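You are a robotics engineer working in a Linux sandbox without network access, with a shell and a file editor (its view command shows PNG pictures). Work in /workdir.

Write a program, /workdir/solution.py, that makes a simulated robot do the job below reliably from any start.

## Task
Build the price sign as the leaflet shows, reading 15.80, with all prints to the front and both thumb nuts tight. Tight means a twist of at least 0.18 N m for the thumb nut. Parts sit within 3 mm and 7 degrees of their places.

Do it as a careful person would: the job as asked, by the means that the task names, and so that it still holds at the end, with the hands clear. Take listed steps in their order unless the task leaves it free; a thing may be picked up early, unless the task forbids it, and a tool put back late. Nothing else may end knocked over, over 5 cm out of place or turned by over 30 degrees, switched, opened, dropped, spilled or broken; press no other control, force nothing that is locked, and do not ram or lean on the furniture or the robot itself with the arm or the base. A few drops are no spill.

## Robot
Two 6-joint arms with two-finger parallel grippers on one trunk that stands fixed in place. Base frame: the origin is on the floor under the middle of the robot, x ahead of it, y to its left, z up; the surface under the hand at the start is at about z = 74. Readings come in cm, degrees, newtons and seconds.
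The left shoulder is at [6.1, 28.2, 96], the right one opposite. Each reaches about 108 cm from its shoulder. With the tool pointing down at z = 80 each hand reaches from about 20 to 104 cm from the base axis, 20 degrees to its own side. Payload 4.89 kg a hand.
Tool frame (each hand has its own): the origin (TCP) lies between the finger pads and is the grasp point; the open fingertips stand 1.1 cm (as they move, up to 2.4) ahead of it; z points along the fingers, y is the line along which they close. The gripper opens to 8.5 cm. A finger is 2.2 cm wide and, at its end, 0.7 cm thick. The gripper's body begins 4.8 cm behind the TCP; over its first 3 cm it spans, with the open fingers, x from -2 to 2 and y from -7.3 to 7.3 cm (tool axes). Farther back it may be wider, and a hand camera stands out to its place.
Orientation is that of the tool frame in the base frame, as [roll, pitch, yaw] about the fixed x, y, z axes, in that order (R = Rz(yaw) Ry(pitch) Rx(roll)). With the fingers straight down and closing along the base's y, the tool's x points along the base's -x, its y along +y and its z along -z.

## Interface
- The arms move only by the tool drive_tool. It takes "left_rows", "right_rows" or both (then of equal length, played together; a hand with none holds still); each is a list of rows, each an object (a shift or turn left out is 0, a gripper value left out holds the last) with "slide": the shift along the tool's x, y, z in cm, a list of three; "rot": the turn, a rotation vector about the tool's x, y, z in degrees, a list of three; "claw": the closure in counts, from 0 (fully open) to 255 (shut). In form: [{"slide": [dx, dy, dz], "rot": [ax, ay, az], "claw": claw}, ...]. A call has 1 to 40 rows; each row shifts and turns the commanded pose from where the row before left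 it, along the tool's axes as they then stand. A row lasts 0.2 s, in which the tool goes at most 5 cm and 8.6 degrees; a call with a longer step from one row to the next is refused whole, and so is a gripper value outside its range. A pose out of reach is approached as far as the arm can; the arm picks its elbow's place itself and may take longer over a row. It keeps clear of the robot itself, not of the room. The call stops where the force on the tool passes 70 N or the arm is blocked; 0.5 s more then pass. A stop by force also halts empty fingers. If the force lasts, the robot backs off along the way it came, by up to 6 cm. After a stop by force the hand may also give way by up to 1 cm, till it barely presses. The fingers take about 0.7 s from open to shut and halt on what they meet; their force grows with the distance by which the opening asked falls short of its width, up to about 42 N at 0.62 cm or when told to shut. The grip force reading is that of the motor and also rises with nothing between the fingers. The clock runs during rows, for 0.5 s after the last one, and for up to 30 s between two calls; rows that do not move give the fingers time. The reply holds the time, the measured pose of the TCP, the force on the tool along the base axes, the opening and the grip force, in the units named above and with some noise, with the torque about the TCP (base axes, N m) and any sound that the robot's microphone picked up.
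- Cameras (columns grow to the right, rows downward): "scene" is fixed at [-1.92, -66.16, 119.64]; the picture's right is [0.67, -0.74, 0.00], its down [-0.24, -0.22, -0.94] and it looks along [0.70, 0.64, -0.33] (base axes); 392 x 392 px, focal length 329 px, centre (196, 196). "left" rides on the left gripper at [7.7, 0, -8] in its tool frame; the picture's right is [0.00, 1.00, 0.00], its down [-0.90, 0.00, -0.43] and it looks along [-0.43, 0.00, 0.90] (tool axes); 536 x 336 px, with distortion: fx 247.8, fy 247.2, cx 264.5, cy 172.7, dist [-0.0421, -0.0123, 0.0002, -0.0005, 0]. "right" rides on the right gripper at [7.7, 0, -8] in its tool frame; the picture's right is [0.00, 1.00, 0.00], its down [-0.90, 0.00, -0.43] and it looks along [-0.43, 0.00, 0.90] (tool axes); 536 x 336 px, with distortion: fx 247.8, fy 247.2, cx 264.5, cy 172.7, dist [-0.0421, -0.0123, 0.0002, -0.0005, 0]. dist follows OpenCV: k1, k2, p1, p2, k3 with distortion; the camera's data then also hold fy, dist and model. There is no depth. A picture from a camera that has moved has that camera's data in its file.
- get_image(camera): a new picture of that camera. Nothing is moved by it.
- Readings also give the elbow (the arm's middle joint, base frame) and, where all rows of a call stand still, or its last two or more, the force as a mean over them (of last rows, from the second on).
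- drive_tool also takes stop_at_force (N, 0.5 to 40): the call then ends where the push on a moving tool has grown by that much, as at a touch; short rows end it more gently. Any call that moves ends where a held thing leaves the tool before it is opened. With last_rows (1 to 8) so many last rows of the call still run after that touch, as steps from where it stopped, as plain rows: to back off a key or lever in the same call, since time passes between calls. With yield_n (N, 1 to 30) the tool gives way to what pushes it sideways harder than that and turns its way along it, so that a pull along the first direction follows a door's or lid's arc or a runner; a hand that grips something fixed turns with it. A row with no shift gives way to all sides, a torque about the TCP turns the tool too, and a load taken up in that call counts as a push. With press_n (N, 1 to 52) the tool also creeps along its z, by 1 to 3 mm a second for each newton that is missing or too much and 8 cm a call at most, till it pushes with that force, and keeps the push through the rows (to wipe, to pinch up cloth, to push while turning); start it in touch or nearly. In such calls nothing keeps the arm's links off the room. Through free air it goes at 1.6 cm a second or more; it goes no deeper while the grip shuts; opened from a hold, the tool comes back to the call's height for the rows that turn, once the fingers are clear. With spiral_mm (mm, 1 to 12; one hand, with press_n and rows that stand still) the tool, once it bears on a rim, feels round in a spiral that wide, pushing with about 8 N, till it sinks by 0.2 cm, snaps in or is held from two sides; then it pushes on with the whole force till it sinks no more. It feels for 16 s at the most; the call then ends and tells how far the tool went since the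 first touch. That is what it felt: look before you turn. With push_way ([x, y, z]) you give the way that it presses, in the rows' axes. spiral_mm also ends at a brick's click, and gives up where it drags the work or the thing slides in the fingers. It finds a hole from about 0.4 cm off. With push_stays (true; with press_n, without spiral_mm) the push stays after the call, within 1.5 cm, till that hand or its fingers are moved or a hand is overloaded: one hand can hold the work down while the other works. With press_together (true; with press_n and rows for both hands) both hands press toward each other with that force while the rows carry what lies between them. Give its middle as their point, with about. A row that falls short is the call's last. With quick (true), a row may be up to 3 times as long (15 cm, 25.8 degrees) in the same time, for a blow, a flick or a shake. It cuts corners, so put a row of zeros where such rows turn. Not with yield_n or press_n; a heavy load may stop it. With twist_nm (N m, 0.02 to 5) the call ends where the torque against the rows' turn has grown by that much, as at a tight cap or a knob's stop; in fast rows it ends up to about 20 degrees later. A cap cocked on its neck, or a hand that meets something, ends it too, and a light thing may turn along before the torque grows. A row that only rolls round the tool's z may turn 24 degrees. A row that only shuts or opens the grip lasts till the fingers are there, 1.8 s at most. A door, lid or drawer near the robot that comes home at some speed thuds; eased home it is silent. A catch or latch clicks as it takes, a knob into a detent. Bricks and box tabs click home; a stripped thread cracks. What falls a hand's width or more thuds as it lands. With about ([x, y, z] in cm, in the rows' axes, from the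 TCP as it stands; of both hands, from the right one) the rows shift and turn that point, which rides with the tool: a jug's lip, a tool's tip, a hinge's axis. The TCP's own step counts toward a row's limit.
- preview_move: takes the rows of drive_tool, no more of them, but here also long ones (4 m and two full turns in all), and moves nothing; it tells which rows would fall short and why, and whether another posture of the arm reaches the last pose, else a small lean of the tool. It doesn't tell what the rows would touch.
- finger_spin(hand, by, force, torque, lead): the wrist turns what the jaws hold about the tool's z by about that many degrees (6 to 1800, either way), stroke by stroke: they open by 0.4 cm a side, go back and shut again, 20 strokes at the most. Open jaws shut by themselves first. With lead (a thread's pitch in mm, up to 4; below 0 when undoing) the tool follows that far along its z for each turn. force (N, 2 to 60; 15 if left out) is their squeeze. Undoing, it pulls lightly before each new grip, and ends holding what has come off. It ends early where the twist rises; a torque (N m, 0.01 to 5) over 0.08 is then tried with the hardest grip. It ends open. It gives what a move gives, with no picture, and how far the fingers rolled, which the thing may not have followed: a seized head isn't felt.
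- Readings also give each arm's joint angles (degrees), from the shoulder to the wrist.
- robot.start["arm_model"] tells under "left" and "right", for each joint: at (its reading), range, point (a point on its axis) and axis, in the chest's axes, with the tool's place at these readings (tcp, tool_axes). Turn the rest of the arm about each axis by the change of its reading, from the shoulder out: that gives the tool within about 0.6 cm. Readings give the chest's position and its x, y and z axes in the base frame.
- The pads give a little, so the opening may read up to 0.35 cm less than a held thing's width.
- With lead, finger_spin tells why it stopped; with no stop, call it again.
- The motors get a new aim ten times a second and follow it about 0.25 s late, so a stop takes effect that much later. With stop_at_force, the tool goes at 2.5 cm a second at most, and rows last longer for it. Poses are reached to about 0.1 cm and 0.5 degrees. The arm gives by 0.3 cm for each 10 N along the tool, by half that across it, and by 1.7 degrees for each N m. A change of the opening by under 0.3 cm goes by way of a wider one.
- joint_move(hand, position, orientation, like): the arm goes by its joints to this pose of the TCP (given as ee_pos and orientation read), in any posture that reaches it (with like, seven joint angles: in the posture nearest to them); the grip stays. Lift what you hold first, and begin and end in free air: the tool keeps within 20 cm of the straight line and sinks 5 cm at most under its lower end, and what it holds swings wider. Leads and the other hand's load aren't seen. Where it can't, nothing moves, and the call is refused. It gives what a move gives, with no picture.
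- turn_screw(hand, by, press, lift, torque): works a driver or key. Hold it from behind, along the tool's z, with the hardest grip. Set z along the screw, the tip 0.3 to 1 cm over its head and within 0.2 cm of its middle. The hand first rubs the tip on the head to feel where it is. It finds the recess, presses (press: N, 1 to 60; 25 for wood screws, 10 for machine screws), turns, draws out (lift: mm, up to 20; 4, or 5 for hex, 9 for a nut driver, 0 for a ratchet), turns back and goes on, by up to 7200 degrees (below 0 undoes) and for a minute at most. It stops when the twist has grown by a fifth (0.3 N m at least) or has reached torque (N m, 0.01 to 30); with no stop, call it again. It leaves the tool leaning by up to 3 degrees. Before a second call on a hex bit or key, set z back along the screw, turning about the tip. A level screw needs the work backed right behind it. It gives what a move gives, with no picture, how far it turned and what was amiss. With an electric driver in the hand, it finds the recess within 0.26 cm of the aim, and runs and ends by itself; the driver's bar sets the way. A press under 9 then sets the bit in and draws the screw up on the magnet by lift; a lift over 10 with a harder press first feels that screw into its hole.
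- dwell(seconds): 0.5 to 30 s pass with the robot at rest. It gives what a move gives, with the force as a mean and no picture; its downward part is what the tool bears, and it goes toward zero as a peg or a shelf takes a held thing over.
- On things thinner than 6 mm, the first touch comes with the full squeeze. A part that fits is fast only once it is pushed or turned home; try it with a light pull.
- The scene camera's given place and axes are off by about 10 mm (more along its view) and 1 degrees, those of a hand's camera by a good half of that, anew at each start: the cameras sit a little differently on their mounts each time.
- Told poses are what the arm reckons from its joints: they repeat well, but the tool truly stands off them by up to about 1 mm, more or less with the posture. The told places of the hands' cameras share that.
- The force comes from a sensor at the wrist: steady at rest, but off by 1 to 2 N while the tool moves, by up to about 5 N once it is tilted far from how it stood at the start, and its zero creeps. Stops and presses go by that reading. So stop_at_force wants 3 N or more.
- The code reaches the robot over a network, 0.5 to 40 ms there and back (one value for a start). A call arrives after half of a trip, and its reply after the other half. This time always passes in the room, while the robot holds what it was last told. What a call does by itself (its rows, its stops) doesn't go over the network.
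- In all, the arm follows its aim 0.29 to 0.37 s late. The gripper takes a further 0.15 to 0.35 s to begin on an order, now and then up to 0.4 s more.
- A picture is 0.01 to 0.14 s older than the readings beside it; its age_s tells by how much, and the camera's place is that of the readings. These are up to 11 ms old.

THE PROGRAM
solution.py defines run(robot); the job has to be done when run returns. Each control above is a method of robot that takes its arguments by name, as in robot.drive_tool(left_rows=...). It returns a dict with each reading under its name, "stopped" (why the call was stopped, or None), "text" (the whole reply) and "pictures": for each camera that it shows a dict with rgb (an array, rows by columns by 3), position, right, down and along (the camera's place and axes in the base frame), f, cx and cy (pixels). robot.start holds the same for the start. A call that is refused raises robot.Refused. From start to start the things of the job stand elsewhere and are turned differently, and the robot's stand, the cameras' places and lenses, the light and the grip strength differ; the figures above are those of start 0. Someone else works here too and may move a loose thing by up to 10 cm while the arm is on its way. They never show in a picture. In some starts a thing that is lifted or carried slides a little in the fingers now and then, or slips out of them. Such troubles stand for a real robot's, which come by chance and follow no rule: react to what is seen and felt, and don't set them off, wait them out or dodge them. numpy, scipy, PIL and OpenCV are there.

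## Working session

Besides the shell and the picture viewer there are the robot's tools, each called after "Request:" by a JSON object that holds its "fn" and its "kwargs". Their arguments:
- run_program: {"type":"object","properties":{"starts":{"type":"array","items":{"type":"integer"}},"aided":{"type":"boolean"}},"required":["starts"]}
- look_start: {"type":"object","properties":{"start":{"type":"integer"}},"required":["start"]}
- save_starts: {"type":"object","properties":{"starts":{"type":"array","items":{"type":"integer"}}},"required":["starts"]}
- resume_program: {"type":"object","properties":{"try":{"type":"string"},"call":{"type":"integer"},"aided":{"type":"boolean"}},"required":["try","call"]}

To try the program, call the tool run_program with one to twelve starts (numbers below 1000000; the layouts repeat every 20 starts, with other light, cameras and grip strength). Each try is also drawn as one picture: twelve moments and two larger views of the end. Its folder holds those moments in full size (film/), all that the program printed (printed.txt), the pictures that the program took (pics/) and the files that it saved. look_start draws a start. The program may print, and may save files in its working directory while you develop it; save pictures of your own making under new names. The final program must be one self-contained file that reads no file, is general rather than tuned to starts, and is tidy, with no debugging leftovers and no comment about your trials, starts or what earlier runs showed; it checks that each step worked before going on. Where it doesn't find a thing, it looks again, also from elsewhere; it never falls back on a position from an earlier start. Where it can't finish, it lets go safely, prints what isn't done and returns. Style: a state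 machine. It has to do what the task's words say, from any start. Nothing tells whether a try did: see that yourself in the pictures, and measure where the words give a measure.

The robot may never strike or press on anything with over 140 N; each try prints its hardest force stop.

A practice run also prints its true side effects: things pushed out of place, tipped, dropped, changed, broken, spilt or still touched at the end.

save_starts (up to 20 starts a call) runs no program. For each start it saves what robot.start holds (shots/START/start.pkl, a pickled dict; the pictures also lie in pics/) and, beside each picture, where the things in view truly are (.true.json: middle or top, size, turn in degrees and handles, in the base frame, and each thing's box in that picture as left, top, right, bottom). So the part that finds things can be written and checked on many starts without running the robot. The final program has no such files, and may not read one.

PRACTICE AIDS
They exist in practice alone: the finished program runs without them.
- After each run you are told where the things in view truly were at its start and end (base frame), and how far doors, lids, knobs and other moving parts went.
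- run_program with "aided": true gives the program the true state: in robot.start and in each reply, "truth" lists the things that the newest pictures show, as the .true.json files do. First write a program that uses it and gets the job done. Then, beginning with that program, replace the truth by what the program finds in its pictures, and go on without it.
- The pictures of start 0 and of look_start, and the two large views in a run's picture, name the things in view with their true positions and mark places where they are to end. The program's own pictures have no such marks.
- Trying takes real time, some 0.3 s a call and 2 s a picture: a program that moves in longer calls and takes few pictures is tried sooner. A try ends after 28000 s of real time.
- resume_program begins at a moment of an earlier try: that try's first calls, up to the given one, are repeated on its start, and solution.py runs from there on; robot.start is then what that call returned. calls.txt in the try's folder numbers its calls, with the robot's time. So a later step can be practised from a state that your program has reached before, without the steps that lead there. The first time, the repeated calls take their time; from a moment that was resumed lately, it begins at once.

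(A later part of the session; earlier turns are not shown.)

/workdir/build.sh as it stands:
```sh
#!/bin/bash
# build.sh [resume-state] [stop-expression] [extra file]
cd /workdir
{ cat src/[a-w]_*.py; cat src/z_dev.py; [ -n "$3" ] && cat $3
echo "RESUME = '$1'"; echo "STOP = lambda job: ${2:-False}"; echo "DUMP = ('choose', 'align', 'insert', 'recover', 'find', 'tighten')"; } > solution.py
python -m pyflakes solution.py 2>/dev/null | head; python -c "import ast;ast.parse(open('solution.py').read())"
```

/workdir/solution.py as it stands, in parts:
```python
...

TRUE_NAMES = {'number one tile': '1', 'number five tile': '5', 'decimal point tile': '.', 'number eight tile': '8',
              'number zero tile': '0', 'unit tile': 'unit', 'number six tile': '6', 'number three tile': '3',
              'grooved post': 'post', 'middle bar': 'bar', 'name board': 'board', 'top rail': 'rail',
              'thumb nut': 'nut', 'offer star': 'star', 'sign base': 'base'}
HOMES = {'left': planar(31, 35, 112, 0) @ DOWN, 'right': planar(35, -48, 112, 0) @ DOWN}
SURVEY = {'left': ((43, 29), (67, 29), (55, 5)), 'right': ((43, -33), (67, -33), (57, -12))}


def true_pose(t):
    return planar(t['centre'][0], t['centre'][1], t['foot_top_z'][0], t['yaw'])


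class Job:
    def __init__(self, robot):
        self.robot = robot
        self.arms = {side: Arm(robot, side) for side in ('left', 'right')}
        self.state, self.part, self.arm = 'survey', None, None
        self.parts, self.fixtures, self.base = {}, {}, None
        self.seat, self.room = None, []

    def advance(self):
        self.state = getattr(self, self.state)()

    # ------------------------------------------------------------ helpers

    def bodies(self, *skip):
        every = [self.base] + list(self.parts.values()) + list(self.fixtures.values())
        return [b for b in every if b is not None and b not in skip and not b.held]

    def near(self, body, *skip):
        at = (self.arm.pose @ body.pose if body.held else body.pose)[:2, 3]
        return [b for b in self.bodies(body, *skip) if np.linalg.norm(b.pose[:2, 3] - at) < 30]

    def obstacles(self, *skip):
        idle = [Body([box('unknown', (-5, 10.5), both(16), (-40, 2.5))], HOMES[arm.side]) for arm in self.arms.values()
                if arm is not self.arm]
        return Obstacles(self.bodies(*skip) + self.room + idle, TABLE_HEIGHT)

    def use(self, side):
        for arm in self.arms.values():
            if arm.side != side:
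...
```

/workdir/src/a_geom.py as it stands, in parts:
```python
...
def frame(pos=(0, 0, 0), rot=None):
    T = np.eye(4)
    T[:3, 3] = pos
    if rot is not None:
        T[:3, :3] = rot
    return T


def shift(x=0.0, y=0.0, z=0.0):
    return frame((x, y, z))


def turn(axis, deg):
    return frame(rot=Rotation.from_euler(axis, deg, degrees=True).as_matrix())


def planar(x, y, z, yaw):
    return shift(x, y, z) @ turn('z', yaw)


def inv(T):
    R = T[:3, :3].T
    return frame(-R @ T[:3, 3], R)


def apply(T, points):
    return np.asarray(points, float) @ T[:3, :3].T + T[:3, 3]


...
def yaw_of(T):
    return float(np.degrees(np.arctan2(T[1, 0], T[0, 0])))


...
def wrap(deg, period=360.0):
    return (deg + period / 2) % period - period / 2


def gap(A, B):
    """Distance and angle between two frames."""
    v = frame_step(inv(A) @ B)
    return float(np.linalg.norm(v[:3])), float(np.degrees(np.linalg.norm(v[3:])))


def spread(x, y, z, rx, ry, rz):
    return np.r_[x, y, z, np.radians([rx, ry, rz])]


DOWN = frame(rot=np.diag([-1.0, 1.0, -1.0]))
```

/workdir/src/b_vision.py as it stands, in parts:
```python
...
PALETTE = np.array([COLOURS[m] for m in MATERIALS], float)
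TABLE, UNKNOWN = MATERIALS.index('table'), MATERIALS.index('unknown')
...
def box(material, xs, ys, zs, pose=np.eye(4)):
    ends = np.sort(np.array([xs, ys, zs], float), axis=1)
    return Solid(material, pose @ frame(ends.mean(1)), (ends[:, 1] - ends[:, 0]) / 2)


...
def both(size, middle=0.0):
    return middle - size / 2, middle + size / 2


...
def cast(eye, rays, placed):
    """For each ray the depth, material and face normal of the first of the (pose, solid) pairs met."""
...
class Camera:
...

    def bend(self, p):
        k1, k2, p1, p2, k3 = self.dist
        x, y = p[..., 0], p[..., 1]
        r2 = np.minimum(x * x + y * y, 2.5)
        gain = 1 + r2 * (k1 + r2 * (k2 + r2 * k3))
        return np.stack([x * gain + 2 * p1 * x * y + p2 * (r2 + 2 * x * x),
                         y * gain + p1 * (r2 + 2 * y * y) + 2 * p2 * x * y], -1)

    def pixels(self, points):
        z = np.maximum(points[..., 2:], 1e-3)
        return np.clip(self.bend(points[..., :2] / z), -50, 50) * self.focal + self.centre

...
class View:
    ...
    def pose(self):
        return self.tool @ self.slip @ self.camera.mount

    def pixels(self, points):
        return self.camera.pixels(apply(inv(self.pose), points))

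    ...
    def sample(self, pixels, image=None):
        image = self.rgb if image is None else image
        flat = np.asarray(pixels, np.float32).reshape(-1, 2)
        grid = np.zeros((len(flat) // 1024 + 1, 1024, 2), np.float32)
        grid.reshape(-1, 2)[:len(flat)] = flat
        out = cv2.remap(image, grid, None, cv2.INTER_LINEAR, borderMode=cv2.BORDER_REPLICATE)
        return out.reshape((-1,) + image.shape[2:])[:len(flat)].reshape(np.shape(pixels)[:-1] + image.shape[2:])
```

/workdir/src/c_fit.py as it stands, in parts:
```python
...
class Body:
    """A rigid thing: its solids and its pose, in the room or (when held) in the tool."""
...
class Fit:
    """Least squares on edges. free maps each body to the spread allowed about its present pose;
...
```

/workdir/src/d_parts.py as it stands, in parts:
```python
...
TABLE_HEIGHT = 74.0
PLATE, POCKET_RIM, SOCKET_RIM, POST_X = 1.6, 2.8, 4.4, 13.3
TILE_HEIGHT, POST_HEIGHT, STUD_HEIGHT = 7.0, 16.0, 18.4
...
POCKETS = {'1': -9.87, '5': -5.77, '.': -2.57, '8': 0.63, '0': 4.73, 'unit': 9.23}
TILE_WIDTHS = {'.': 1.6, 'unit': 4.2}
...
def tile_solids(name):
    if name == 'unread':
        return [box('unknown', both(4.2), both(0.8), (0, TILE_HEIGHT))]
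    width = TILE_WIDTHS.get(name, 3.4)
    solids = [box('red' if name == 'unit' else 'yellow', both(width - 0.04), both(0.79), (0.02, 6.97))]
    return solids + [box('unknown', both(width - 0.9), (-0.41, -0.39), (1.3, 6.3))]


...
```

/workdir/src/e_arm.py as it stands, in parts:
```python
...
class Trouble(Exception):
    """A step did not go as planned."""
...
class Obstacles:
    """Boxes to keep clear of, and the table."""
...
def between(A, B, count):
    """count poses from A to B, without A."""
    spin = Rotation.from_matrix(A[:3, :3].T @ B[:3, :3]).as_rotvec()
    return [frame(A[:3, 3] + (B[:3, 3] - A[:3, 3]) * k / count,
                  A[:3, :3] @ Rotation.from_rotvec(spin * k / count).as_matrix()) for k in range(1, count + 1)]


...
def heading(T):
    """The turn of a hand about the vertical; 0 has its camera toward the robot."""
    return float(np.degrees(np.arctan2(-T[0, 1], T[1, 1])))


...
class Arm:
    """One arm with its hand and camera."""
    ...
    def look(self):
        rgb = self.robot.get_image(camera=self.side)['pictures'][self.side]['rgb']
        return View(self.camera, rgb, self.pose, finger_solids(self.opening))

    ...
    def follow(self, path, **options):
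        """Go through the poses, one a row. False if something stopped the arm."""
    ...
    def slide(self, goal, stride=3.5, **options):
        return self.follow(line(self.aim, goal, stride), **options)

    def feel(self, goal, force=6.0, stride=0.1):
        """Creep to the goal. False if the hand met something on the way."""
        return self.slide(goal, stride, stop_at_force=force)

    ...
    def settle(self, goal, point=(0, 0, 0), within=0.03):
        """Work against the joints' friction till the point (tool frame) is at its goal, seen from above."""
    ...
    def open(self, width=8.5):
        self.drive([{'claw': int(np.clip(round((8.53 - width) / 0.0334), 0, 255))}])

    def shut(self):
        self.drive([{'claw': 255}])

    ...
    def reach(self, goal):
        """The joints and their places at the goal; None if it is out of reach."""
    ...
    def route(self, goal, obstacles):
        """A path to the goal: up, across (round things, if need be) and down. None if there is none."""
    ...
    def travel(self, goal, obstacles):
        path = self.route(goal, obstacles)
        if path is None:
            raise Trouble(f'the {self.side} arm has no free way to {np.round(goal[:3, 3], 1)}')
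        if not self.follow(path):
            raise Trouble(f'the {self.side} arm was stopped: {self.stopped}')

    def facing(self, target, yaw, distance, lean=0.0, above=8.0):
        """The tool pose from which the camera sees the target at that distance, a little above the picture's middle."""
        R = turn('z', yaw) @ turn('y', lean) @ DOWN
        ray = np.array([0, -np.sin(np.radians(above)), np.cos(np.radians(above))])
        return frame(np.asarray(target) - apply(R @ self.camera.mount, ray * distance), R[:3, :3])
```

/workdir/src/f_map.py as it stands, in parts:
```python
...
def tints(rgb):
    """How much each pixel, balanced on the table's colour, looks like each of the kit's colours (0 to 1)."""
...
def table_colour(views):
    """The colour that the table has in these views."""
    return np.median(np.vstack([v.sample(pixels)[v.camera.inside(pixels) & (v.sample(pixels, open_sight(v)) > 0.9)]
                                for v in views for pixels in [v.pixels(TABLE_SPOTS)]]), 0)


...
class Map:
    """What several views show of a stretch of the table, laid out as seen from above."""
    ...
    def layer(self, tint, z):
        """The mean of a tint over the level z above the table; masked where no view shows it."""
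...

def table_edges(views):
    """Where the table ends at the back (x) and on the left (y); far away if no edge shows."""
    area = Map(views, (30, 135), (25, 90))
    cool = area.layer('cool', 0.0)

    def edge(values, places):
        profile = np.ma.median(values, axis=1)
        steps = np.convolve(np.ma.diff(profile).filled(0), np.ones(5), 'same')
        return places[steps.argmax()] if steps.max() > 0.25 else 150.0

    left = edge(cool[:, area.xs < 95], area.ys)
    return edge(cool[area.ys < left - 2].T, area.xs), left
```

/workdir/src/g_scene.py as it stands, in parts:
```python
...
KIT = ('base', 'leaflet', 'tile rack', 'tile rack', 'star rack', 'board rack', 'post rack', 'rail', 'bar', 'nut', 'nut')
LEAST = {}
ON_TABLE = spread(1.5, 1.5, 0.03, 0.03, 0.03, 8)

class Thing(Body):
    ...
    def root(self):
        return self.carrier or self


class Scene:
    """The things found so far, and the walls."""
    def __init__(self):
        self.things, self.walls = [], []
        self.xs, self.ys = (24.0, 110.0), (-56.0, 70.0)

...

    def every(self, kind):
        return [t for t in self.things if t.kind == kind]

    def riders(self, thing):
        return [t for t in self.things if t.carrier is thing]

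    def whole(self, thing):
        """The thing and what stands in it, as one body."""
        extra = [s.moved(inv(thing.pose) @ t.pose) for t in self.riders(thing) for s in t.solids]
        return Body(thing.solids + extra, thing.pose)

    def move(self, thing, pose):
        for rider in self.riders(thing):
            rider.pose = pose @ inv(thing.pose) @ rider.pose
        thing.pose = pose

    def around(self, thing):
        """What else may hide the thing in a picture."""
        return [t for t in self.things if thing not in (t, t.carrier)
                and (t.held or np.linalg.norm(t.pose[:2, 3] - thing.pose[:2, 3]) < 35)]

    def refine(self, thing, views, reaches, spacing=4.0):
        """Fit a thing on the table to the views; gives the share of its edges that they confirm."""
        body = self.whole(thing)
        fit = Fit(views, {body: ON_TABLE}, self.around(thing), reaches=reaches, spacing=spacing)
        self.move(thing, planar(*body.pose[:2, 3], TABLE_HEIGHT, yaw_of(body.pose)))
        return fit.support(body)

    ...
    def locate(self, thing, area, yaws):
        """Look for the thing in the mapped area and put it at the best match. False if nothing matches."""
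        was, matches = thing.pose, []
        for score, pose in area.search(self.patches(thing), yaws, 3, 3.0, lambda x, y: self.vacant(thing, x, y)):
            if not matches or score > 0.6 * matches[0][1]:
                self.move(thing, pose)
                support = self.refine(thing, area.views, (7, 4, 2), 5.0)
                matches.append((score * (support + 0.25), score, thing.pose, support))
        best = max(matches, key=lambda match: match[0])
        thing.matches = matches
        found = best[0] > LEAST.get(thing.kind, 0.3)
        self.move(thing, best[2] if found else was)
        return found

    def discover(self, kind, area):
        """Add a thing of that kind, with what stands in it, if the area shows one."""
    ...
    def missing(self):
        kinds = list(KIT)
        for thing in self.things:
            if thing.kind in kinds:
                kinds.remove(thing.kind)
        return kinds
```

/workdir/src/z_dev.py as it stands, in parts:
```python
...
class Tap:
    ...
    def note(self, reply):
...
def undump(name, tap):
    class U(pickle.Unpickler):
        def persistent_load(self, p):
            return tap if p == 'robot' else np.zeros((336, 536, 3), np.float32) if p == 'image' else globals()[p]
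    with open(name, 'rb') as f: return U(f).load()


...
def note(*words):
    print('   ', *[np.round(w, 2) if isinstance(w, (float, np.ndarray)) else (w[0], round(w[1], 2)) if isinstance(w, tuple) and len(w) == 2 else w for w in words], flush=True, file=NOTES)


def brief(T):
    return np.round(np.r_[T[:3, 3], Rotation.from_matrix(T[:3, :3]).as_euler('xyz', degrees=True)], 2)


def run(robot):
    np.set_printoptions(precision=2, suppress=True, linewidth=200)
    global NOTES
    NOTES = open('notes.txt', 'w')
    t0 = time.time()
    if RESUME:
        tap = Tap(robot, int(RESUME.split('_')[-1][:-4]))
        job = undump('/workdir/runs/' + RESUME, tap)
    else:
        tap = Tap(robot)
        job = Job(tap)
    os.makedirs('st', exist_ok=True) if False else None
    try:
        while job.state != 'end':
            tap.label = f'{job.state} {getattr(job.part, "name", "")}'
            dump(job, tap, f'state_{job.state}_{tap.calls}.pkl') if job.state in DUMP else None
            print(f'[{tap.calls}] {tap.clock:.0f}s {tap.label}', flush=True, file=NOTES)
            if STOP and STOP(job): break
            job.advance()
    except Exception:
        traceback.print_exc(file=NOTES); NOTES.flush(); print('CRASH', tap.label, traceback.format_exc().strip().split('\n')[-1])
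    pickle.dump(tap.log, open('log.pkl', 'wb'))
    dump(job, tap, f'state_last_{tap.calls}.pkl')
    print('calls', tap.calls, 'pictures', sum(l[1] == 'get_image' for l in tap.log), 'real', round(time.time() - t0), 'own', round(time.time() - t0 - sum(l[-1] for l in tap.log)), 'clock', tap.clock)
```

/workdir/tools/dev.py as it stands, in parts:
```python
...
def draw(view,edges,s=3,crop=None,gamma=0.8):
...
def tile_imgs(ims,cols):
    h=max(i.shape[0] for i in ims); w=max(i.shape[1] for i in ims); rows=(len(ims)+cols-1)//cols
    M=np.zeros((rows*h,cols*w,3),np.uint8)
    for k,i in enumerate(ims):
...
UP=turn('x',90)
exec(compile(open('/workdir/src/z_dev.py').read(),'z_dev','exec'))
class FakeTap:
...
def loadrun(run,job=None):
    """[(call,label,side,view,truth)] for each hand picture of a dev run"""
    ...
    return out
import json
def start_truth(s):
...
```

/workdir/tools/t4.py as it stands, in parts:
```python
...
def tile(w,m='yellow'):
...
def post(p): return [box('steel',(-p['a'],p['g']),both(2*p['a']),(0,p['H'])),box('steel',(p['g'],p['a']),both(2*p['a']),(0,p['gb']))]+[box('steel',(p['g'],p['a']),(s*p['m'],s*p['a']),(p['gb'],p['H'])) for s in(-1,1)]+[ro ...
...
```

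```bash
cd /workdir; python - <<'E'
p='src/g_scene.py'; s=open(p).read()
s=s.replace("LEAST = {}\n","""LEAST_MATCH = {'base': 0.27, 'leaflet': 0.12, 'tile rack': 0.3, 'star rack': 0.37, 'board rack': 0.11, 'post rack': 0.27,
               'rail': 0.4, 'bar': 0.45, 'nut': 0.55}
""").replace("LEAST.get(thing.kind, 0.3)","LEAST_MATCH[thing.kind]")
a=s.index("        self.things, self.walls"); b=s.index("    def every(")
s=s[:a]+'''        self.things, self.left_edge = [], 80.0

    @property
    def back_edge(self):
        """The table reaches at least as far as the leaflet's stand."""
        return min([t.pose[0, 3] + 21 for t in self.every('leaflet')] + [115.0])

    def walls(self):
        return [Body([box('unknown', (-60, 160), (0, 30), (0, 220))], shift(y=self.left_edge)),
                Body([box('unknown', (0, 30), (-160, 160), (0, 220))], shift(x=self.back_edge))]

    def map(self, views):
        return Map(views, (24, self.back_edge - 4), (-56, self.left_edge - 1))

'''+s[b:]
s+='''

# ---------------------------------------------------------------- prints and grooves

SEGMENTS = {'a': (both(1.7), both(0.5, 6.1)), 'g': (both(1.7), both(0.5, 3.95)), 'd': (both(1.7), both(0.5, 1.8)),
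            'f': (both(0.5, -0.95), (3.9, 6.0)), 'b': (both(0.5, 0.95), (3.9, 6.0)),
            'e': (both(0.5, -0.95), (1.9, 4.0)), 'c': (both(0.5, 0.95), (1.9, 4.0)),
            'i': (both(0.5), (1.9, 6.0)), 'p': (both(0.8), both(0.8, 2.0))}
GLYPHS = {'0': 'abcdef', '1': 'i', '2': 'abdeg', '3': 'abcdg', '4': 'bcfg', '5': 'acdfg', '6': 'acdefg', '7': 'abc',
          '8': 'abcdefg', '9': 'abcdfg', '.': 'p', 'unit': ''}


def face(view, part, xs, zs, y):
    """The tints on an upright plane of a part, in cells of a millimetre."""
    x, z = np.meshgrid(np.arange(*xs, 0.1), np.arange(*zs, 0.1))
    return tints(view.sample(view.pixels(apply(part.pose, np.stack([x, np.full_like(x, y), z], -1)))))


def tile_picture(name, printed):
    """How a tile's front or back looks: 1 for yellow, -1 for red, 0 for anything else."""
    x, z = np.meshgrid(np.arange(-2.3, 2.31, 0.1), np.arange(1.4, 6.7, 0.1))
    picture = (np.abs(x) < TILE_WIDTHS.get(name, 3.4) / 2) * (-1.0 if name == 'unit' else 1.0)
    if printed and name == 'unit':
        picture[(np.abs(x) < 1.3) & (np.abs(z - 4.2) < 2.1)] = -0.55
    for xs, zs in (SEGMENTS[key] for key in GLYPHS[name] * printed):
        picture[(x > xs[0]) & (x < xs[1]) & (z > zs[0]) & (z < zs[1])] = -1
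    return cv2.GaussianBlur(picture.astype(np.float32), (0, 0), 1.3)


def read_tile(view, tile):
    """What the view shows printed on a tile's front; None if nothing can be read there."""
    seen = face(view, tile, (-2.8, 2.81), (1.1, 7.0), -0.45)
    seen = (seen['yellow'] - seen['red']).astype(np.float32)
    choices = [(name, True) for name in GLYPHS] + [(name, False) for name in ('0', '.', 'unit')]
    errors = [cv2.matchTemplate(seen, picture, cv2.TM_SQDIFF).min() / picture.size
              for picture in (tile_picture(*choice) for choice in choices)]
    name, printed = choices[int(np.argmin(errors))]
    tile.errors = sorted(zip(np.round(errors, 3), choices))[:2]
    return name if printed and min(errors) < 0.25 else None


def read_front(view, part):
    """The name of a tile, the board or the star if the view shows its print on the front, else None."""
    if part.kind == 'tile':
        return read_tile(view, part)
    if part.kind == 'board':
        part.errors = face(view, part, both(22), (2, 6.5), -0.2)['teal'].mean()
        return 'board' if face(view, part, both(22), (2, 6.5), -0.2)['teal'].mean() > 0.15 else None
    part.errors = face(view, part, both(3.6), (4.4, 6.0), -0.2)['red'].mean()
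    return 'star' if face(view, part, both(3.6), (4.4, 6.0), -0.2)['red'].mean() < 0.8 else None


def groove_turn(views, post):
    """By how much to turn a post's frame to have its x toward the groove, which shows dark on its top."""
    spot = np.array([(x, y, POST_HEIGHT) for x in (0.62, 0.75, 0.88) for y in (-0.25, 0, 0.25)])
    levels = []
    for angle in (0, 90, 180, 270):
        points, seen = apply(post.pose @ turn('z', angle), spot), []
        for view in views:
            eye = view.pose[:3, 3]
            hiding = [(post.pose, post.solids[-1])] + [(view.tool, s) for s in view.fingers]
            seen += list(view.sample(view.pixels(points)).mean(1)[cast(eye, points - eye, hiding)[0] > 1])
        levels.append(np.median(seen) if len(seen) > 3 else np.nan)
    post.errors = levels
    darkest = int(np.nanargmin(levels))
    return 90 * darkest if levels[darkest] < 0.6 * levels[0] else 0
'''
open(p,'w').write(s)
p='src/f_map.py'; s=open(p).read()
a=s.index("def table_edges")
s=s[:a]+'''def left_edge(views):
    """The y at which the table ends on the left, where a wall may stand; far away if no edge shows."""
    area = Map(views, (30, 95), (25, 90))
    steps = np.convolve(np.ma.diff(np.ma.median(area.layer('cool', 0.0), axis=1)).filled(0), np.ones(5), 'same')
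    return float(area.ys[steps.argmax()]) if steps.max() > 0.25 else 90.0
'''
open(p,'w').write(s)
E
cat > src/m_job.py <<'E'


# ---------------------------------------------------------------- the job

class Handling:
    """How a kind of part is handled: the height of the grasp point over its foot, its width between the
    fingers, the height of its seat over the table, and how far over the seat it first meets the sign."""

    def __init__(self, grip, width, seat, entry):
        self.grip, self.width, self.seat, self.entry = grip, width, seat, entry


HANDLING = {'tile': Handling(7.0, 0.8, PLATE, 1.2), 'post': Handling(14.5, 2.0, PLATE, 2.8),
            'bar': Handling(2.6, 1.8, 8.8, 8.8), 'board': Handling(7.2, 0.4, 10.2, 7.4),
            'rail': Handling(2.55, 2.4, 17.6, 2.4), 'nut': Handling(2.7, 2.56, 18.8, 1.2),
            'star': Handling(8.0, 0.4, 18.8, 1.4)}
STEPS = [(name, x) for name, x in POCKETS.items()] + \
        [('post', -POST_X), ('post', POST_X), ('bar', 0), ('board', 0), ('rail', 0),
         ('nut', -POST_X), ('nut', POST_X), ('star', 0)]
HOMES = {'left': planar(31, 38, 112, 0) @ DOWN, 'right': planar(33, -48, 112, 0) @ DOWN}
SURVEY = {'left': ((43, 29, 12), (72, 29, 0), (56, 6, 12)), 'right': ((43, -33, 12), (72, -31, 0), (71, -6, 0))}
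MOUNT_DOUBT = spread(0.6, 0.6, 0.6, 1.5, 1.5, 1.5)


class Job:
    def __init__(self, robot):
        self.robot = robot
        self.arms = {side: Arm(robot, side) for side in ('left', 'right')}
        self.scene = Scene()
        self.state, self.arm = 'survey', self.arms['left']
        self.overview, self.views, self.rounds = [], [], 0
        self.step, self.part, self.base, self.flip = 0, None, None, 0
        self.lost, self.resume = None, None

    def advance(self):
        self.state = getattr(self, self.state)()

    # ------------------------------------------------------------ helpers

    def obstacles(self, arm, *skip):
        idle = [Body([box('unknown', (-5, 10.5), both(16), (-40, 2.5))], home)
                for side, home in HOMES.items() if side != arm.side]
        things = [t for t in self.scene.things if t not in skip and not t.held]
        return Obstacles(things + self.scene.walls() + idle, TABLE_HEIGHT)

    def use(self, arm):
        """Send the other arm home and go on with this one."""
        other = self.arm
        if other is not arm and gap(other.pose, HOMES[other.side])[0] > 3:
            other.travel(HOMES[other.side], self.obstacles(other))
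        self.arm = arm

    def peek(self, target, yaw, distances, leans, turns=(0,)):
        """A picture of the target from the first viewpoint that the arm can get to; None if there is none."""
        arm, obstacles = self.arm, self.obstacles(self.arm)
        inward = -np.sign(HOMES[arm.side][1, 3])
        choices = [(i + 1.5 * j + abs(more) / 15 + aside / 5, distance, lean, more, aside)
                   for i, distance in enumerate(distances) for j, lean in enumerate(leans)
                   for more in turns for aside in (0, 5, 10)]
        for _, distance, lean, more, aside in sorted(choices):
            path = arm.route(shift(y=inward * aside) @ arm.facing(target, yaw + more, distance, lean), obstacles)
            if path is not None:
                if not arm.follow(path):
                    raise Trouble(f'the {arm.side} arm was stopped: {arm.stopped}')
                return arm.look()
        return None

    def nearer_arm(self, thing):
        return self.arms['left' if thing.pose[1, 3] > 0 else 'right']

    def seats(self):
        """The poses in which the part of this step may sit in the sign."""
        kind, x = self.part.kind, STEPS[self.step][1]
        yaws = {'post': (180 * (x > 0),), 'bar': (0, 180), 'rail': (0, 180), 'nut': (0, 180)}.get(kind, (0,))
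        return [self.base.pose @ planar(x, 0, HANDLING[kind].seat, yaw) for yaw in yaws]

    def grips(self, arm):
        """The ways for the arm to hold the part, best first, as (score, tool in the part's frame, seat's number)."""
        part, how = self.part, HANDLING[self.part.kind]
        obstacles, options = self.obstacles(arm, part), []

        def ease(T, rise, wanted):
            there = arm.reach(T)
            if there is None or arm.reach(shift(z=rise) @ T) is None:
                return -99.0
            joints = there[0]
            room = arm.room([T], obstacles, joints, opening=how.width + 2.4)[0]
            return min(room, wanted) - 0.002 * abs(joints[5]) - 0.01 * max(0, 60 - joints[2])

        for lean in (0, -8, 8, -15, 15, -22, 22) if part.carrier else (0,):
            for flip in (180, 0):
                hold = planar(0, 0, how.grip, flip) @ turn('y', lean) @ DOWN
                here = ease(part.pose @ hold, 8, 1.8) - 0.03 * abs(lean)
                options += [(here + ease(seat @ hold, how.entry + 6, 1.0), hold, k)
                            for k, seat in enumerate(self.seats())]
        return sorted(options, key=lambda option: -option[0])

    # ------------------------------------------------------------ states

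    def survey(self):
        scene, high = self.scene, Obstacles([], 100)
        self.arms['right'].travel(HOMES['right'], high)
        for side, spots in SURVEY.items():
            arm, views = self.arms[side], []
            self.arm.travel(HOMES[self.arm.side], high) if arm is not self.arm else None
            self.arm = arm
            for x, y, lean in spots:
                arm.travel(planar(x - 5 * self.rounds, y, 109, 20 * self.rounds) @ turn('y', lean) @ DOWN, high)
                views.append(arm.look())
            arm.camera.balance(views, PALETTE[TABLE] / table_colour(views))
            self.overview += views
        self.rounds += 1
        scene.left_edge = left_edge(self.overview)
        for kind in ('base', 'leaflet'):
            if not scene.every(kind):
                scene.discover(kind, scene.map(self.overview))
        if scene.every('base'):
            self.base = scene.every('base')[0]
            Fit(self.overview, {self.base: ON_TABLE}, mount=MOUNT_DOUBT / 2)
        area = scene.map(self.overview)
        for kind in scene.missing():
            scene.discover(kind, area)
        note('edge', scene.left_edge, scene.missing(), *[f'{t.kind[:5]} {max(m[0] for m in t.matches):.2f}' for t in scene.things if not t.carrier])
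        if scene.missing():
            if self.rounds < 3:
                return 'survey'
            raise Trouble('not found: ' + ', '.join(scene.missing()))
        return 'calibrate'

    def calibrate(self):
        scene, base, views = self.scene, self.base, []
        for arm in sorted(self.arms.values(), key=lambda arm: arm is not self.arm):
            self.use(arm)
            for yaw, lean in ((-80, 15), (0, -12), (0, 25), (80, 15)):
                views.append(self.peek(apply(base.pose, (0, 0, 2)), yaw, (24, 28, 32), (lean, lean - 10)))
        views = [v for v in views if v is not None]
        Fit(views, {base: ON_TABLE}, scene.around(base), mount=MOUNT_DOUBT, reaches=(16, 10, 6, 3), spacing=7)
        fit = Fit(views, {base: spread(1, 1, 0.1, 0.05, 0.05, 2)}, scene.around(base), mount=MOUNT_DOUBT,
                  slip=spread(0.03, 0.03, 0.03, 0.06, 0.06, 0.06), reaches=(3, 2))
        note('base', brief(base.pose), *[fit.support(base, v) for v in views])
        for thing in scene.things:
            if thing.carrier is None and thing is not base:
                scene.refine(thing, self.overview, (4, 2), 5.0)
        check(self, 'survey', None, True)
        return 'read'

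    def read(self):
        scene = self.scene
        racks = [t for kind in ('tile rack', 'star rack', 'board rack') for t in scene.every(kind)]
        for rack in racks:
            self.use(self.nearer_arm(rack))
            for side in range(2):
                view = self.peek(apply(rack.pose, (0, 0, 4)), yaw_of(rack.pose) + 90, (24, 28), (-22, -12, 0),
                                 (0, 15, -15, 30, -30))
                support = scene.refine(rack, [view], (8, 4, 2))
                names = [read_front(view, part) for part in scene.riders(rack)]
                note('read', rack.kind, support, names, [p.errors for p in scene.riders(rack)])
                if any(names):
                    break
                scene.move(rack, rack.pose @ turn('z', 180))
            for part, name in zip(scene.riders(rack), names):
                if part.kind == 'tile' and name:
                    part.name, part.solids = name, tile_solids(name)
        return 'choose'

    def choose(self):
        if self.step == len(STEPS):
            return 'end'
        name, x = STEPS[self.step]
        spot = apply(self.base.pose, (x, 0, 0))
        waiting = [t for t in self.scene.things if t.name == name and not t.placed]
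        self.part = part = min(waiting, key=lambda t: np.linalg.norm(t.pose[:3, 3] - spot))

        def fitness(arm):
            across = max(0.0, -np.sign(HOMES[arm.side][1, 3]) * part.pose[1, 3])
            return self.grips(arm)[0][0] - 0.04 * across + 0.1 * (arm is self.arm)

        self.use(max(self.arms.values(), key=fitness))
        return 'find'

    def find(self):
        part = self.part
        yaw = 0 if part.kind == 'nut' else wrap(yaw_of(part.root.pose) + 90, 180)
        view = self.peek(apply(part.pose, (0, 0, 0.6 * part.height)), yaw, (20, 24, 28), (0, -10),
                         (0, 25, -25, 50, -50))
        if view is None:
            raise Trouble(f'no view of the {part.name}')
        support = self.scene.refine(part.root, [view], (8, 4, 2))
        note('found', self.arm.side, support, error(self, part))
        if support < 0.3:
            self.lost, self.resume = part.root, 'choose'
            return 'search'
        self.views = [view]
        return 'pick'

    def search(self):
        scene, thing = self.scene, self.lost
        x, y = thing.pose[:2, 3]
        views = [self.peek((x + dx, y, TABLE_HEIGHT), yaw, (38, 42, 34), (lean, lean - 12), (0, 20, -20))
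                 for dx, yaw, lean in ((-3, -15, 0), (3, 15, 15))]
        area = Map([v for v in views if v is not None], (x - 30, x + 30), (y - 30, y + 30))
        yaws = (0,) if thing.kind == 'nut' else yaw_of(thing.pose) + np.arange(-60, 61, 3)
        found = scene.locate(thing, area, yaws)
        note('search', thing.kind, found, [(round(m[0], 2), brief(m[2])[[0, 1, 5]]) for m in thing.matches], error(self, thing))
        if not found:
            raise Trouble('lost')
        return self.resume

    def pick(self):
        scene, part, arm, how = self.scene, self.part, self.arm, HANDLING[self.part.kind]
        arm.open(how.width + 2.4)
        rise = part.height - how.grip + (7.5 if part.kind in ('bar', 'rail') else 4.0)
        for _, hold, self.flip in self.grips(arm)[:6]:
            path = arm.route(shift(z=rise) @ part.pose @ hold, self.obstacles(arm))
            if path is not None:
                break
        else:
            raise Trouble('no way')
        if not arm.follow(path):
            raise Trouble(f'the {arm.side} arm was stopped: {arm.stopped}')
        view = arm.look()
        check(self, 'above', part)
        body = scene.whole(part.root)
        fit = Fit(self.views + [view], {body: spread(1, 1, 0.05, 0.1, 0.1, 3)}, scene.around(part.root), reaches=(5, 3, 2))
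        support = [fit.support(body, v) for v in self.views + [view]]
        if min(support) < 0.25:
            note('moved?', *support)
            self.lost, self.resume = part.root, 'choose'
            return 'search'
        scene.move(part.root, planar(*body.pose[:3, 3], yaw_of(body.pose)))
        note('above', *support, error(self, part))
        if part.carrier:
            Fit(self.views + [view], {part: spread(0.1, 0.03, 0.03, 0.2, 0.2, 0.1)}, scene.around(part), reaches=(3, 2))
            note('own', error(self, part))
        if part.kind == 'post':
            note('groove', groove_turn(self.views + [view], part), np.round(part.errors))
        grasp = planar(*part.pose[:3, 3], yaw_of(part.pose)) @ hold
        arm.slide(shift(z=0.6) @ grasp, 1.0, stop_at_force=8)
        arm.slide(shift(z=-0.6) @ arm.aim)
        arm.settle(grasp, within=0.08)
        arm.shut()
        arm.look(); check(self, 'gripped', part)
        note('gripped', arm.opening, arm.squeeze, arm.force)
        part.pose = inv(arm.pose) @ part.pose
        part.pose = shift(*(inv(hold)[:3, :3] @ ([1, 0, 1] * (inv(hold)[:3, :3].T @ part.pose[:3, 3])))) @ frame(rot=inv(hold)[:3, :3])
        part.held, part.carrier, arm.load = True, None, part
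        arm.slide(shift(z=4.0 if part.kind == 'post' else 3.0) @ arm.aim, 0.5, stop_at_force=12)
        note('lifted', arm.opening, arm.squeeze, arm.force, arm.stopped)
        return 'align'

    def goal(self, height):
        return shift(z=height) @ self.seats()[self.flip] @ inv(self.part.pose)

    def align(self):
        part, arm, how = self.part, self.arm, HANDLING[self.part.kind]
        above = how.entry + (2.4 if part.kind in ('bar', 'board') else 0) + 2.0
        arm.look(); check(self, 'lifted', part)
        try:
            arm.travel(self.goal(above), self.obstacles(arm))
        finally:
            view = arm.look(); check(self, 'carried', part)
        note('base', self.scene.refine(self.base, [view], (5, 3, 2)), error(self, self.base))
        arm.slide(self.goal(how.entry + 1.0), 1.0, stop_at_force=6)
        arm.settle(self.goal(how.entry + 1.0), part.pose[:3, 3], 0.05)
        was = part.pose
        arm.look(); check(self, 'aligned', part)
        return 'insert' if part.pose is was else 'align'

    def insert(self):
        part, arm, how = self.part, self.arm, HANDLING[self.part.kind]
        arm.feel(shift(z=-how.entry - 1.0 - 0.4) @ arm.aim, 6.0)
        miss = inv(self.seats()[self.flip]) @ arm.pose @ part.pose
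        note('stopped', str(arm.stopped)[:20], arm.force, arm.torque, brief(miss))
        arm.look(); check(self, 'inserted', part)
        miss = inv(self.seats()[self.flip]) @ arm.pose @ part.pose
        if miss[2, 3] > (0.8 if part.kind == 'nut' else 0.3):
            raise Trouble('jam')
        return 'tighten' if part.kind == 'nut' else 'release'

    def tighten(self):
        arm = self.arm
        for _ in range(6):
            arm.read(self.robot.finger_spin(hand=arm.side, by=1800, force=15, torque=0.35, lead=1.0))
            arm.aim = arm.pose
            note('spin', arm.text.split('\n')[-3:], brief(arm.pose))
            if arm.stopped:
                break
        arm.shut()
        before = heading(arm.pose)
        arm.follow(between(arm.aim, arm.aim @ turn('z', 40), 40), twist_nm=0.26)
        note('check', str(arm.stopped)[:150], before - heading(arm.pose))
        return 'release'

    def release(self):
        part, arm, how = self.part, self.arm, HANDLING[self.part.kind]
        arm.open(how.width + 1.6)
        part.pose, part.held, arm.load, part.carrier = self.seats()[self.flip], False, None, self.base
        arm.slide(shift(z=part.height - how.grip + 5.0) @ arm.aim, 1.5)
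        part.placed = True
        view = arm.look(); check(self, 'placed', part)
        self.step += 1
        return 'choose'
E
python - <<'E'
p='/workdir/src/b_vision.py'; s=open(p).read()
s=s.replace("""    def bend(self, p):""","""    def balance(self, views, gain):
        \"\"\"Scale the colours of these views and of all later ones.\"\"\"
        self.gain = self.gain * np.float32(gain)
        for view in views:
            view.rgb *= np.float32(gain)

    def bend(self, p):""")
open(p,'w').write(s)
p='/workdir/src/z_dev.py'; s=open(p).read()
s=s.replace("def run(robot):",'''TRUE_NAMES = {'number one tile': '1', 'number five tile': '5', 'decimal point tile': '.', 'number eight tile': '8',
              'number zero tile': '0', 'unit tile': 'unit', 'number six tile': '6', 'number three tile': '3',
              'grooved post': 'post', 'middle bar': 'bar', 'name board': 'board', 'top rail': 'rail',
              'thumb nut': 'nut', 'offer star': 'star', 'sign base': 'base', 'near tile holder': 'tile rack', 'far tile holder': 'tile rack',
              'post holder': 'post rack', 'star holder': 'star rack', 'name board holder': 'board rack'}
TRUE_HEIGHT = {'post': 18.4, 'bar': 1.4, 'board': 7.2, 'rail': 2.6, 'nut': 1.6, 'star': 8.8, 'base': 4.4, 'tile': 7.0, 'post rack': 3.0}


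def true_pose(t):
    return planar(t['centre'][0], t['centre'][1], t['foot_top_z'][0], t['yaw'])


def truth_of(job, thing):
    T = job.arm.pose @ thing.pose if thing.held else thing.pose
    c = apply(T, (0, 0, TRUE_HEIGHT.get(thing.kind, 2.0) / 2))
    found = [t for n, ts in job.robot.seen.items() if TRUE_NAMES.get(n) == thing.name for t in ts]
    if not found: return None
    t = min(found, key=lambda t: np.linalg.norm(np.array(t['centre']) - c))
    twins = [o for o in job.scene.things if o.name == thing.name and o is not thing and not o.held]
    if any(np.linalg.norm(o.pose[:2, 3] - t['centre'][:2]) < 1.5 for o in twins): return None
    return t, (np.array(t['centre']) - c) @ T[:3, :3], 0 if thing.kind == 'nut' else wrap(t['yaw'] - yaw_of(T), 180 if thing.kind in ('bar', 'rail') else 360)


def error(job, thing):
    r = truth_of(job, thing)
    return 'err ?' if r is None else f'err {r[1][0]:.2f} {r[1][1]:.2f} {r[1][2]:.2f} yaw {r[2]:.1f} tilt {r[0]["tilt"]}'


def check(job, where, part, quiet=False):
    """compare all with the truth"""
    for thing in job.scene.things:
        r = truth_of(job, thing)
        if r is None: continue
        t, d, dy = r
        odd = np.linalg.norm(d) > (0.22 if thing.held else 0.7) or abs(dy) > 4 or t['tilt'] > (1 if thing.held else 4)
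        if odd and getattr(thing, 'told', None) != t['centre']:
            thing.told = t['centre']
            line = f'EVENT {job.robot.calls} {job.robot.label} {where}: {thing.name} {"held" if thing.held else ""} {error(job, thing)} {t["foot_top_z"]} open {job.arm.opening}'
            note(line); print(line)
        if thing.held and odd and FIX:
            if np.linalg.norm(d) > 2.5: raise Trouble('dropped')
            if np.linalg.norm(d) > 0.22: thing.pose = thing.pose @ shift(d[0], 0, d[2])


FIX = True


def run(robot):''')
s=s.replace("""f'{job.state} {getattr(job.part, "name", "")}'""","""f'{job.state} {getattr(job.part, "name", "")}'""")
open(p,'w').write(s)
E
./build.sh
```

```text
(no output)
```

Request:
{"fn": "run_program", "kwargs": {"starts": [17], "aided": true}}

```text
start 17: the program ran to its end; ended at 380 s after 256 calls; force stops 0; side effects: none; picture: runs/019_start17/film.png
truly, at the start (base frame, cm): sign base middle [47.5, 4.5, 76.2], turned 177.0 degrees; number one tile middle [51.1, 25.1, 78.3], turned -62.0 degrees; number five tile middle [69.0, 16.8, 78.3], turned -90.0 degrees; decimal point tile middle [54.2, 19.3, 78.3], turned -62.0 degrees; number eight tile middle [68.9, 36.6, 78.3], turned -90.0 degrees; number zero tile middle [48.1, 31.0, 78.3], turned -62.0 degrees; unit tile middle [69.0, 30.0, 78.3], turned -90.0 degrees; grooved post middle [58.6, -33.8, 84.0], turned -80.0 degrees; grooved post middle [59.8, -40.7, 84.0], turned 100.0 degrees; middle bar middle [43.7, -17.6, 74.7], turned 96.0 degrees; name board middle [82.8, -30.4, 78.4], turned -94.0 degrees; top rail middle [77.3, -1.8, 75.3], turned 62.0 degrees; offer star middle [79.1, 30.0, 79.2], turned -105.0 degrees; thumb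 nut middle [61.7, -20.8, 74.8], turned -107.0 degrees; thumb nut middle [65.0, -27.1, 74.8], turned -46.0 degrees; number three tile middle [69.0, 23.4, 78.3], turned -90.0 degrees
truly, at the end (base frame, cm): sign base middle [47.5, 4.5, 76.2], turned 177.0 degrees; number one tile middle [57.3, 4.1, 79.1], turned 177.0 degrees; number five tile middle [53.3, 4.3, 79.1], turned 176.0 degrees; decimal point tile middle [50.0, 4.4, 79.1], turned 177.0 degrees; number eight tile middle [46.9, 4.5, 79.1], turned 177.0 degrees; number zero tile middle [42.8, 4.7, 79.1], turned 177.0 degrees; unit tile middle [38.3, 4.9, 79.1], turned 177.0 degrees; grooved post middle [60.8, 3.9, 84.8], turned 177.0 degrees; grooved post middle [34.2, 5.1, 84.8], turned -3.0 degrees; middle bar middle [43.8, -17.7, 74.7], turned 95.0 degrees; name board middle [82.8, -30.4, 78.4], turned -94.0 degrees; top rail middle [77.3, -1.8, 75.3], turned 62.0 degrees; offer star middle [79.1, 30.0, 79.2], turned -105.0 degrees; thumb nut middle [61.7, -20.8, 74.8], turned -107.0 degrees; thumb nut middle [65.0, -27.1, 74.8], turned -46.0 degrees; post holder middle [59.2, -37.3, 75.5], turned -80.0 degrees
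EVENT 256 align bar lifted: bar held err 0.14 0.10 -3.05 yaw -0.7 tilt 0 [74.0, 75.4] open 0.0
CRASH align bar <run_path>.Trouble: dropped
calls 256 pictures 96 real 258 own 14 clock 380.3
```

```bash
cd /workdir; grep -v '^\[' runs/019_start17/notes.txt | cut -c1-330 | sed 's/np.float32//g; s/np.float64//g' | head -100
```

```text
    edge 58.2 [] base 0.34 leafl 0.23 tile  0.96 tile  0.90 star  0.67 board 0.34 post  0.43 rail 0.99 bar 1.00 nut 1.03 nut 0.94
    base [ 47.49   4.51  74.07   0.14  -0.09 176.9 ] 0.96 0.91 0.93 0.95 0.94 0.87 0.93 0.94
    read tile rack 0.92 ['6', '0', '1', '.'] [[((0.214), ('6', True)), ((0.282), ('5', True))], [((0.141), ('0', True)), ((0.224), ('8', True))], [((0.044), ('1', True)), ((0.186), ('0', False))], [((0.054), ('.', True)), ((0.069), ('.', False))]]
    read tile rack 0.92 ['8', 'unit', '3', '5'] [[((0.214), ('8', True)), ((0.272), ('0', True))], [((0.092), ('unit', True)), ((0.166), ('unit', False))], [((0.108), ('3', True)), ((0.163), ('7', True))], [((0.173), ('5', True)), ((0.27), ('9', True
    read star rack 0.87 ['star'] [(0.094467536)]
    read board rack 0.8 ['board'] [(0.5201149)]
    found left 0.57 err 0.03 -0.12 0.00 yaw 0.7 tilt 0
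    above 0.47 0.78 err 0.05 -0.17 0.02 yaw 0.6 tilt 0
    own err 0.06 -0.19 0.04 yaw 0.6 tilt 0
    gripped 0.87 40.6 [-0.5 -0.1  0.2]
    lifted 0.87 41.3 [ 0.1  0.2 -0.7] None
    base 0.85 err 0.00 0.08 0.00 yaw 0.2 tilt 0
    stopped stopped in row 26 (l [-0.1  0.6  0.8] [ 0.01 -0.05  0.  ] [-0.02 -0.05 -0.03  0.1   0.1  -0.15]
    found left 0.52 err 0.04 -0.06 0.00 yaw 0.1 tilt 0
    above 0.52 0.68 err 0.07 -0.10 0.01 yaw 0.1 tilt 0
    own err 0.05 -0.10 0.03 yaw 0.1 tilt 0
    gripped 0.93 40.5 [-2.  -0.3 -0.2]
    lifted 0.93 41.3 [-0.4  0.1 -0.8] None
    base 0.86 err 0.02 0.03 0.00 yaw 0.2 tilt 0
    stopped stopped in row 25 (l [-0.6  0.1  0.5] [-0.01 -0.1   0.  ] [-0.   -0.04 -0.04 -0.   -0.1   0.06]
    found left 0.48 err 0.03 -0.09 0.00 yaw 0.6 tilt 0
    above 0.44 0.6 err 0.05 -0.13 0.04 yaw 0.6 tilt 0
    own err 0.02 -0.12 0.04 yaw 0.6 tilt 0
    gripped 0.81 40.8 [-0.4 -0.2  0.3]
    lifted 0.81 40.8 [ 0.  -0.1 -0.5] None
    base 0.93 err 0.02 0.03 0.00 yaw 0.2 tilt 0
    stopped stopped in row 26 (l [0.1 0.8 0.1] [-0.09 -0.01  0.  ] [ 0.03  0.03 -0.04 -0.1  -0.2   0.15]
    found left 0.73 err -0.03 -0.05 0.00 yaw 0.8 tilt 0
    above 0.63 0.35 err -0.01 -0.07 0.02 yaw 0.9 tilt 0
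    own err 0.02 -0.08 0.01 yaw 0.9 tilt 0
    gripped 0.93 41.1 [-1.8  0.1 -0.4]
    lifted 0.87 41.1 [-0.7  0.4 -0.7] None
    base 0.93 err 0.04 0.00 0.00 yaw 0.1 tilt 0
    stopped stopped in row 26 (l [ 0.  -0.1  0.3] [0.   0.01 0.01] [-0.03 -0.03 -0.01 -0.1   0.3   0.2 ]
    found left 0.58 err 0.04 -0.03 0.00 yaw 0.6 tilt 0
    above 0.53 0.81 err 0.07 -0.05 0.06 yaw 0.7 tilt 0
    own err 0.05 -0.06 0.07 yaw 0.7 tilt 0
    gripped 0.93 40.8 [-0.3  0.1 -0.1]
    lifted 0.93 41.1 [-0.3  0.2 -1.1] None
    base 0.56 err 0.04 -0.02 0.00 yaw 0.0 tilt 0
    stopped stopped in row 26 (l [-0.5  0.4  1. ] [-0.05 -0.13  0.01] [ 0.02 -0.02 -0.07  0.1  -0.2  -0.06]
    found left 0.74 err -0.02 -0.01 0.00 yaw 0.3 tilt 0
    moved? 0.68 0.12
    search tile rack True [(0.9, array([ 69.1 ,  26.72, -90.21]))] err ?
    found left 0.83 err -0.05 -0.01 0.00 yaw 0.2 tilt 0
    moved? 0.76 0.01
    search tile rack True [(0.89, array([ 69.08,  26.72, -90.23]))] err ?
    found left 0.8 err 0.00 -0.00 -0.00 yaw 0.2 tilt 0
    above 0.75 0.58 err 0.01 -0.04 0.06 yaw 0.2 tilt 0
    own err 0.01 -0.05 0.07 yaw 0.2 tilt 0
    gripped 0.81 41.0 [-0.1  0.1 -0.1]
    lifted 0.81 40.8 [-0.3  0.  -0.1] None
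    base 0.65 err 0.03 -0.09 0.00 yaw 0.0 tilt 0
    stopped stopped in row 26 (l [ 0.1 -0.3  0.6] [ 0.01 -0.03  0.  ] [-0.07 -0.03 -0.1   0.    0.2  -0.16]
    found right 0.82 err -0.02 0.00 0.00 yaw 0.6 tilt 0
    above 0.83 0.71 err 0.03 0.02 -0.05 yaw 0.6 tilt 0
    own err -0.02 0.02 -0.05 yaw 0.6 tilt 0
    groove 0 [ 74. 106. 131. 139.]
    gripped 2.01 41.3 [ 0.3 -1.4  0.4]
    lifted 2.01 41.2 [ 0.8 -0.5 -0.9] None
    base 0.93 err -0.03 0.11 0.00 yaw 0.0 tilt 0
    stopped stopped in row 40 (r [ 0.2 -0.8  0.9] [0.11 0.04 0.01] [ 0.04  0.04  0.07  0.2  -0.2  -0.17]
    found right 0.85 err -0.01 -0.03 0.00 yaw 1.1 tilt 0
    above 0.85 0.55 err -0.02 -0.02 -0.02 yaw 0.9 tilt 0
    own err -0.01 -0.01 -0.01 yaw 0.9 tilt 0
    groove 0 [ 67. 135. 122. 108.]
    gripped 2.01 40.7 [-0.1 -0.4  0.7]
    lifted 2.01 40.3 [ 0.  -0.7 -1.3] None
    base 0.62 err -0.01 -0.11 0.00 yaw 0.2 tilt 0
    stopped stopped in row 40 (r [ 0.4 -0.9  1.4] [0.06 0.09 0.02] [0.01 0.01 0.03 0.1  0.   0.25]
    found right 0.83 err 0.03 0.02 0.00 yaw 0.4 tilt 0
    above 0.83 0.83 err 0.04 0.03 -0.03 yaw 0.4 tilt 0
    gripped 1.8 40.7 [-0.1 -0.4  0.6]
    lifted 0.0 32.7 [ 0.4 -0.7  0.4] stopped in row 6 (right hand): the held thing left the tool; the commanded pose is now the measured one
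    EVENT 256 align bar lifted: bar held err 0.14 0.10 -3.05 yaw -0.7 tilt 0 [74.0, 75.4] open 0.0
Traceback (most recent call last):
  File "solution.py", line 1553, in run
    job.advance()
    ~~~~~~~~~~~^^
  File "solution.py", line 1156, in advance
    self.state = getattr(self, self.state)()
                 ~~~~~~~~~~~~~~~~~~~~~~~~~^^
  File "solution.py", line 1377, in align
    arm.look(); check(self, 'lifted', part)
                ~~~~~^^^^^^^^^^^^^^^^^^^^^^
  File "solution.py", line 1528, in check
    if np.linalg.norm(d) > 2.5: raise Trouble('dropped')
                                ^^^^^^^^^^^^^^^^^^^^^^^^
<run_path>.Trouble: dropped
```

```bash
cd /workdir
sed -i 's/^import json$/import json/' tools/dev.py; cat > tools/t18.py <<'E'
exec(open('/workdir/tools/dev.py').read())
run=sys.argv[1]; V=loadrun(run); ims=[]
st=sorted(glob.glob(f'runs/{run}/state_find_*.pkl'),key=lambda f:int(f.split('_')[-1][:-4]))
for f in [st[int(k)] for k in sys.argv[2:]]:
    n=int(f.split('_')[-1][:-4]); job=undump(f,FakeTap()); S=job.scene; part=job.part
    a,b=[v for v in V if v.call>n][:2]
    S.refine(part.root,[a],(8,4,2)); body=S.whole(part.root)
    F=Fit([a,b],{body:spread(1,1,.05,.1,.1,3)},S.around(part.root),reaches=(5,3,2)); print(part.name,F.support(body,a),F.support(body,b))
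    ims.append(draw(b,F.edges,2,(130,0,400,336)))
cv2.imwrite('v/a.png',tile_imgs(ims,3))
E
python tools/t18.py 019_start17 3 5 7
```

```text
8 0.6305871997678907 0.3469366807732795
unit 0.6814925233922137 0.11844953879222643
unit 0.7452455026967744 0.5817529420947518
```

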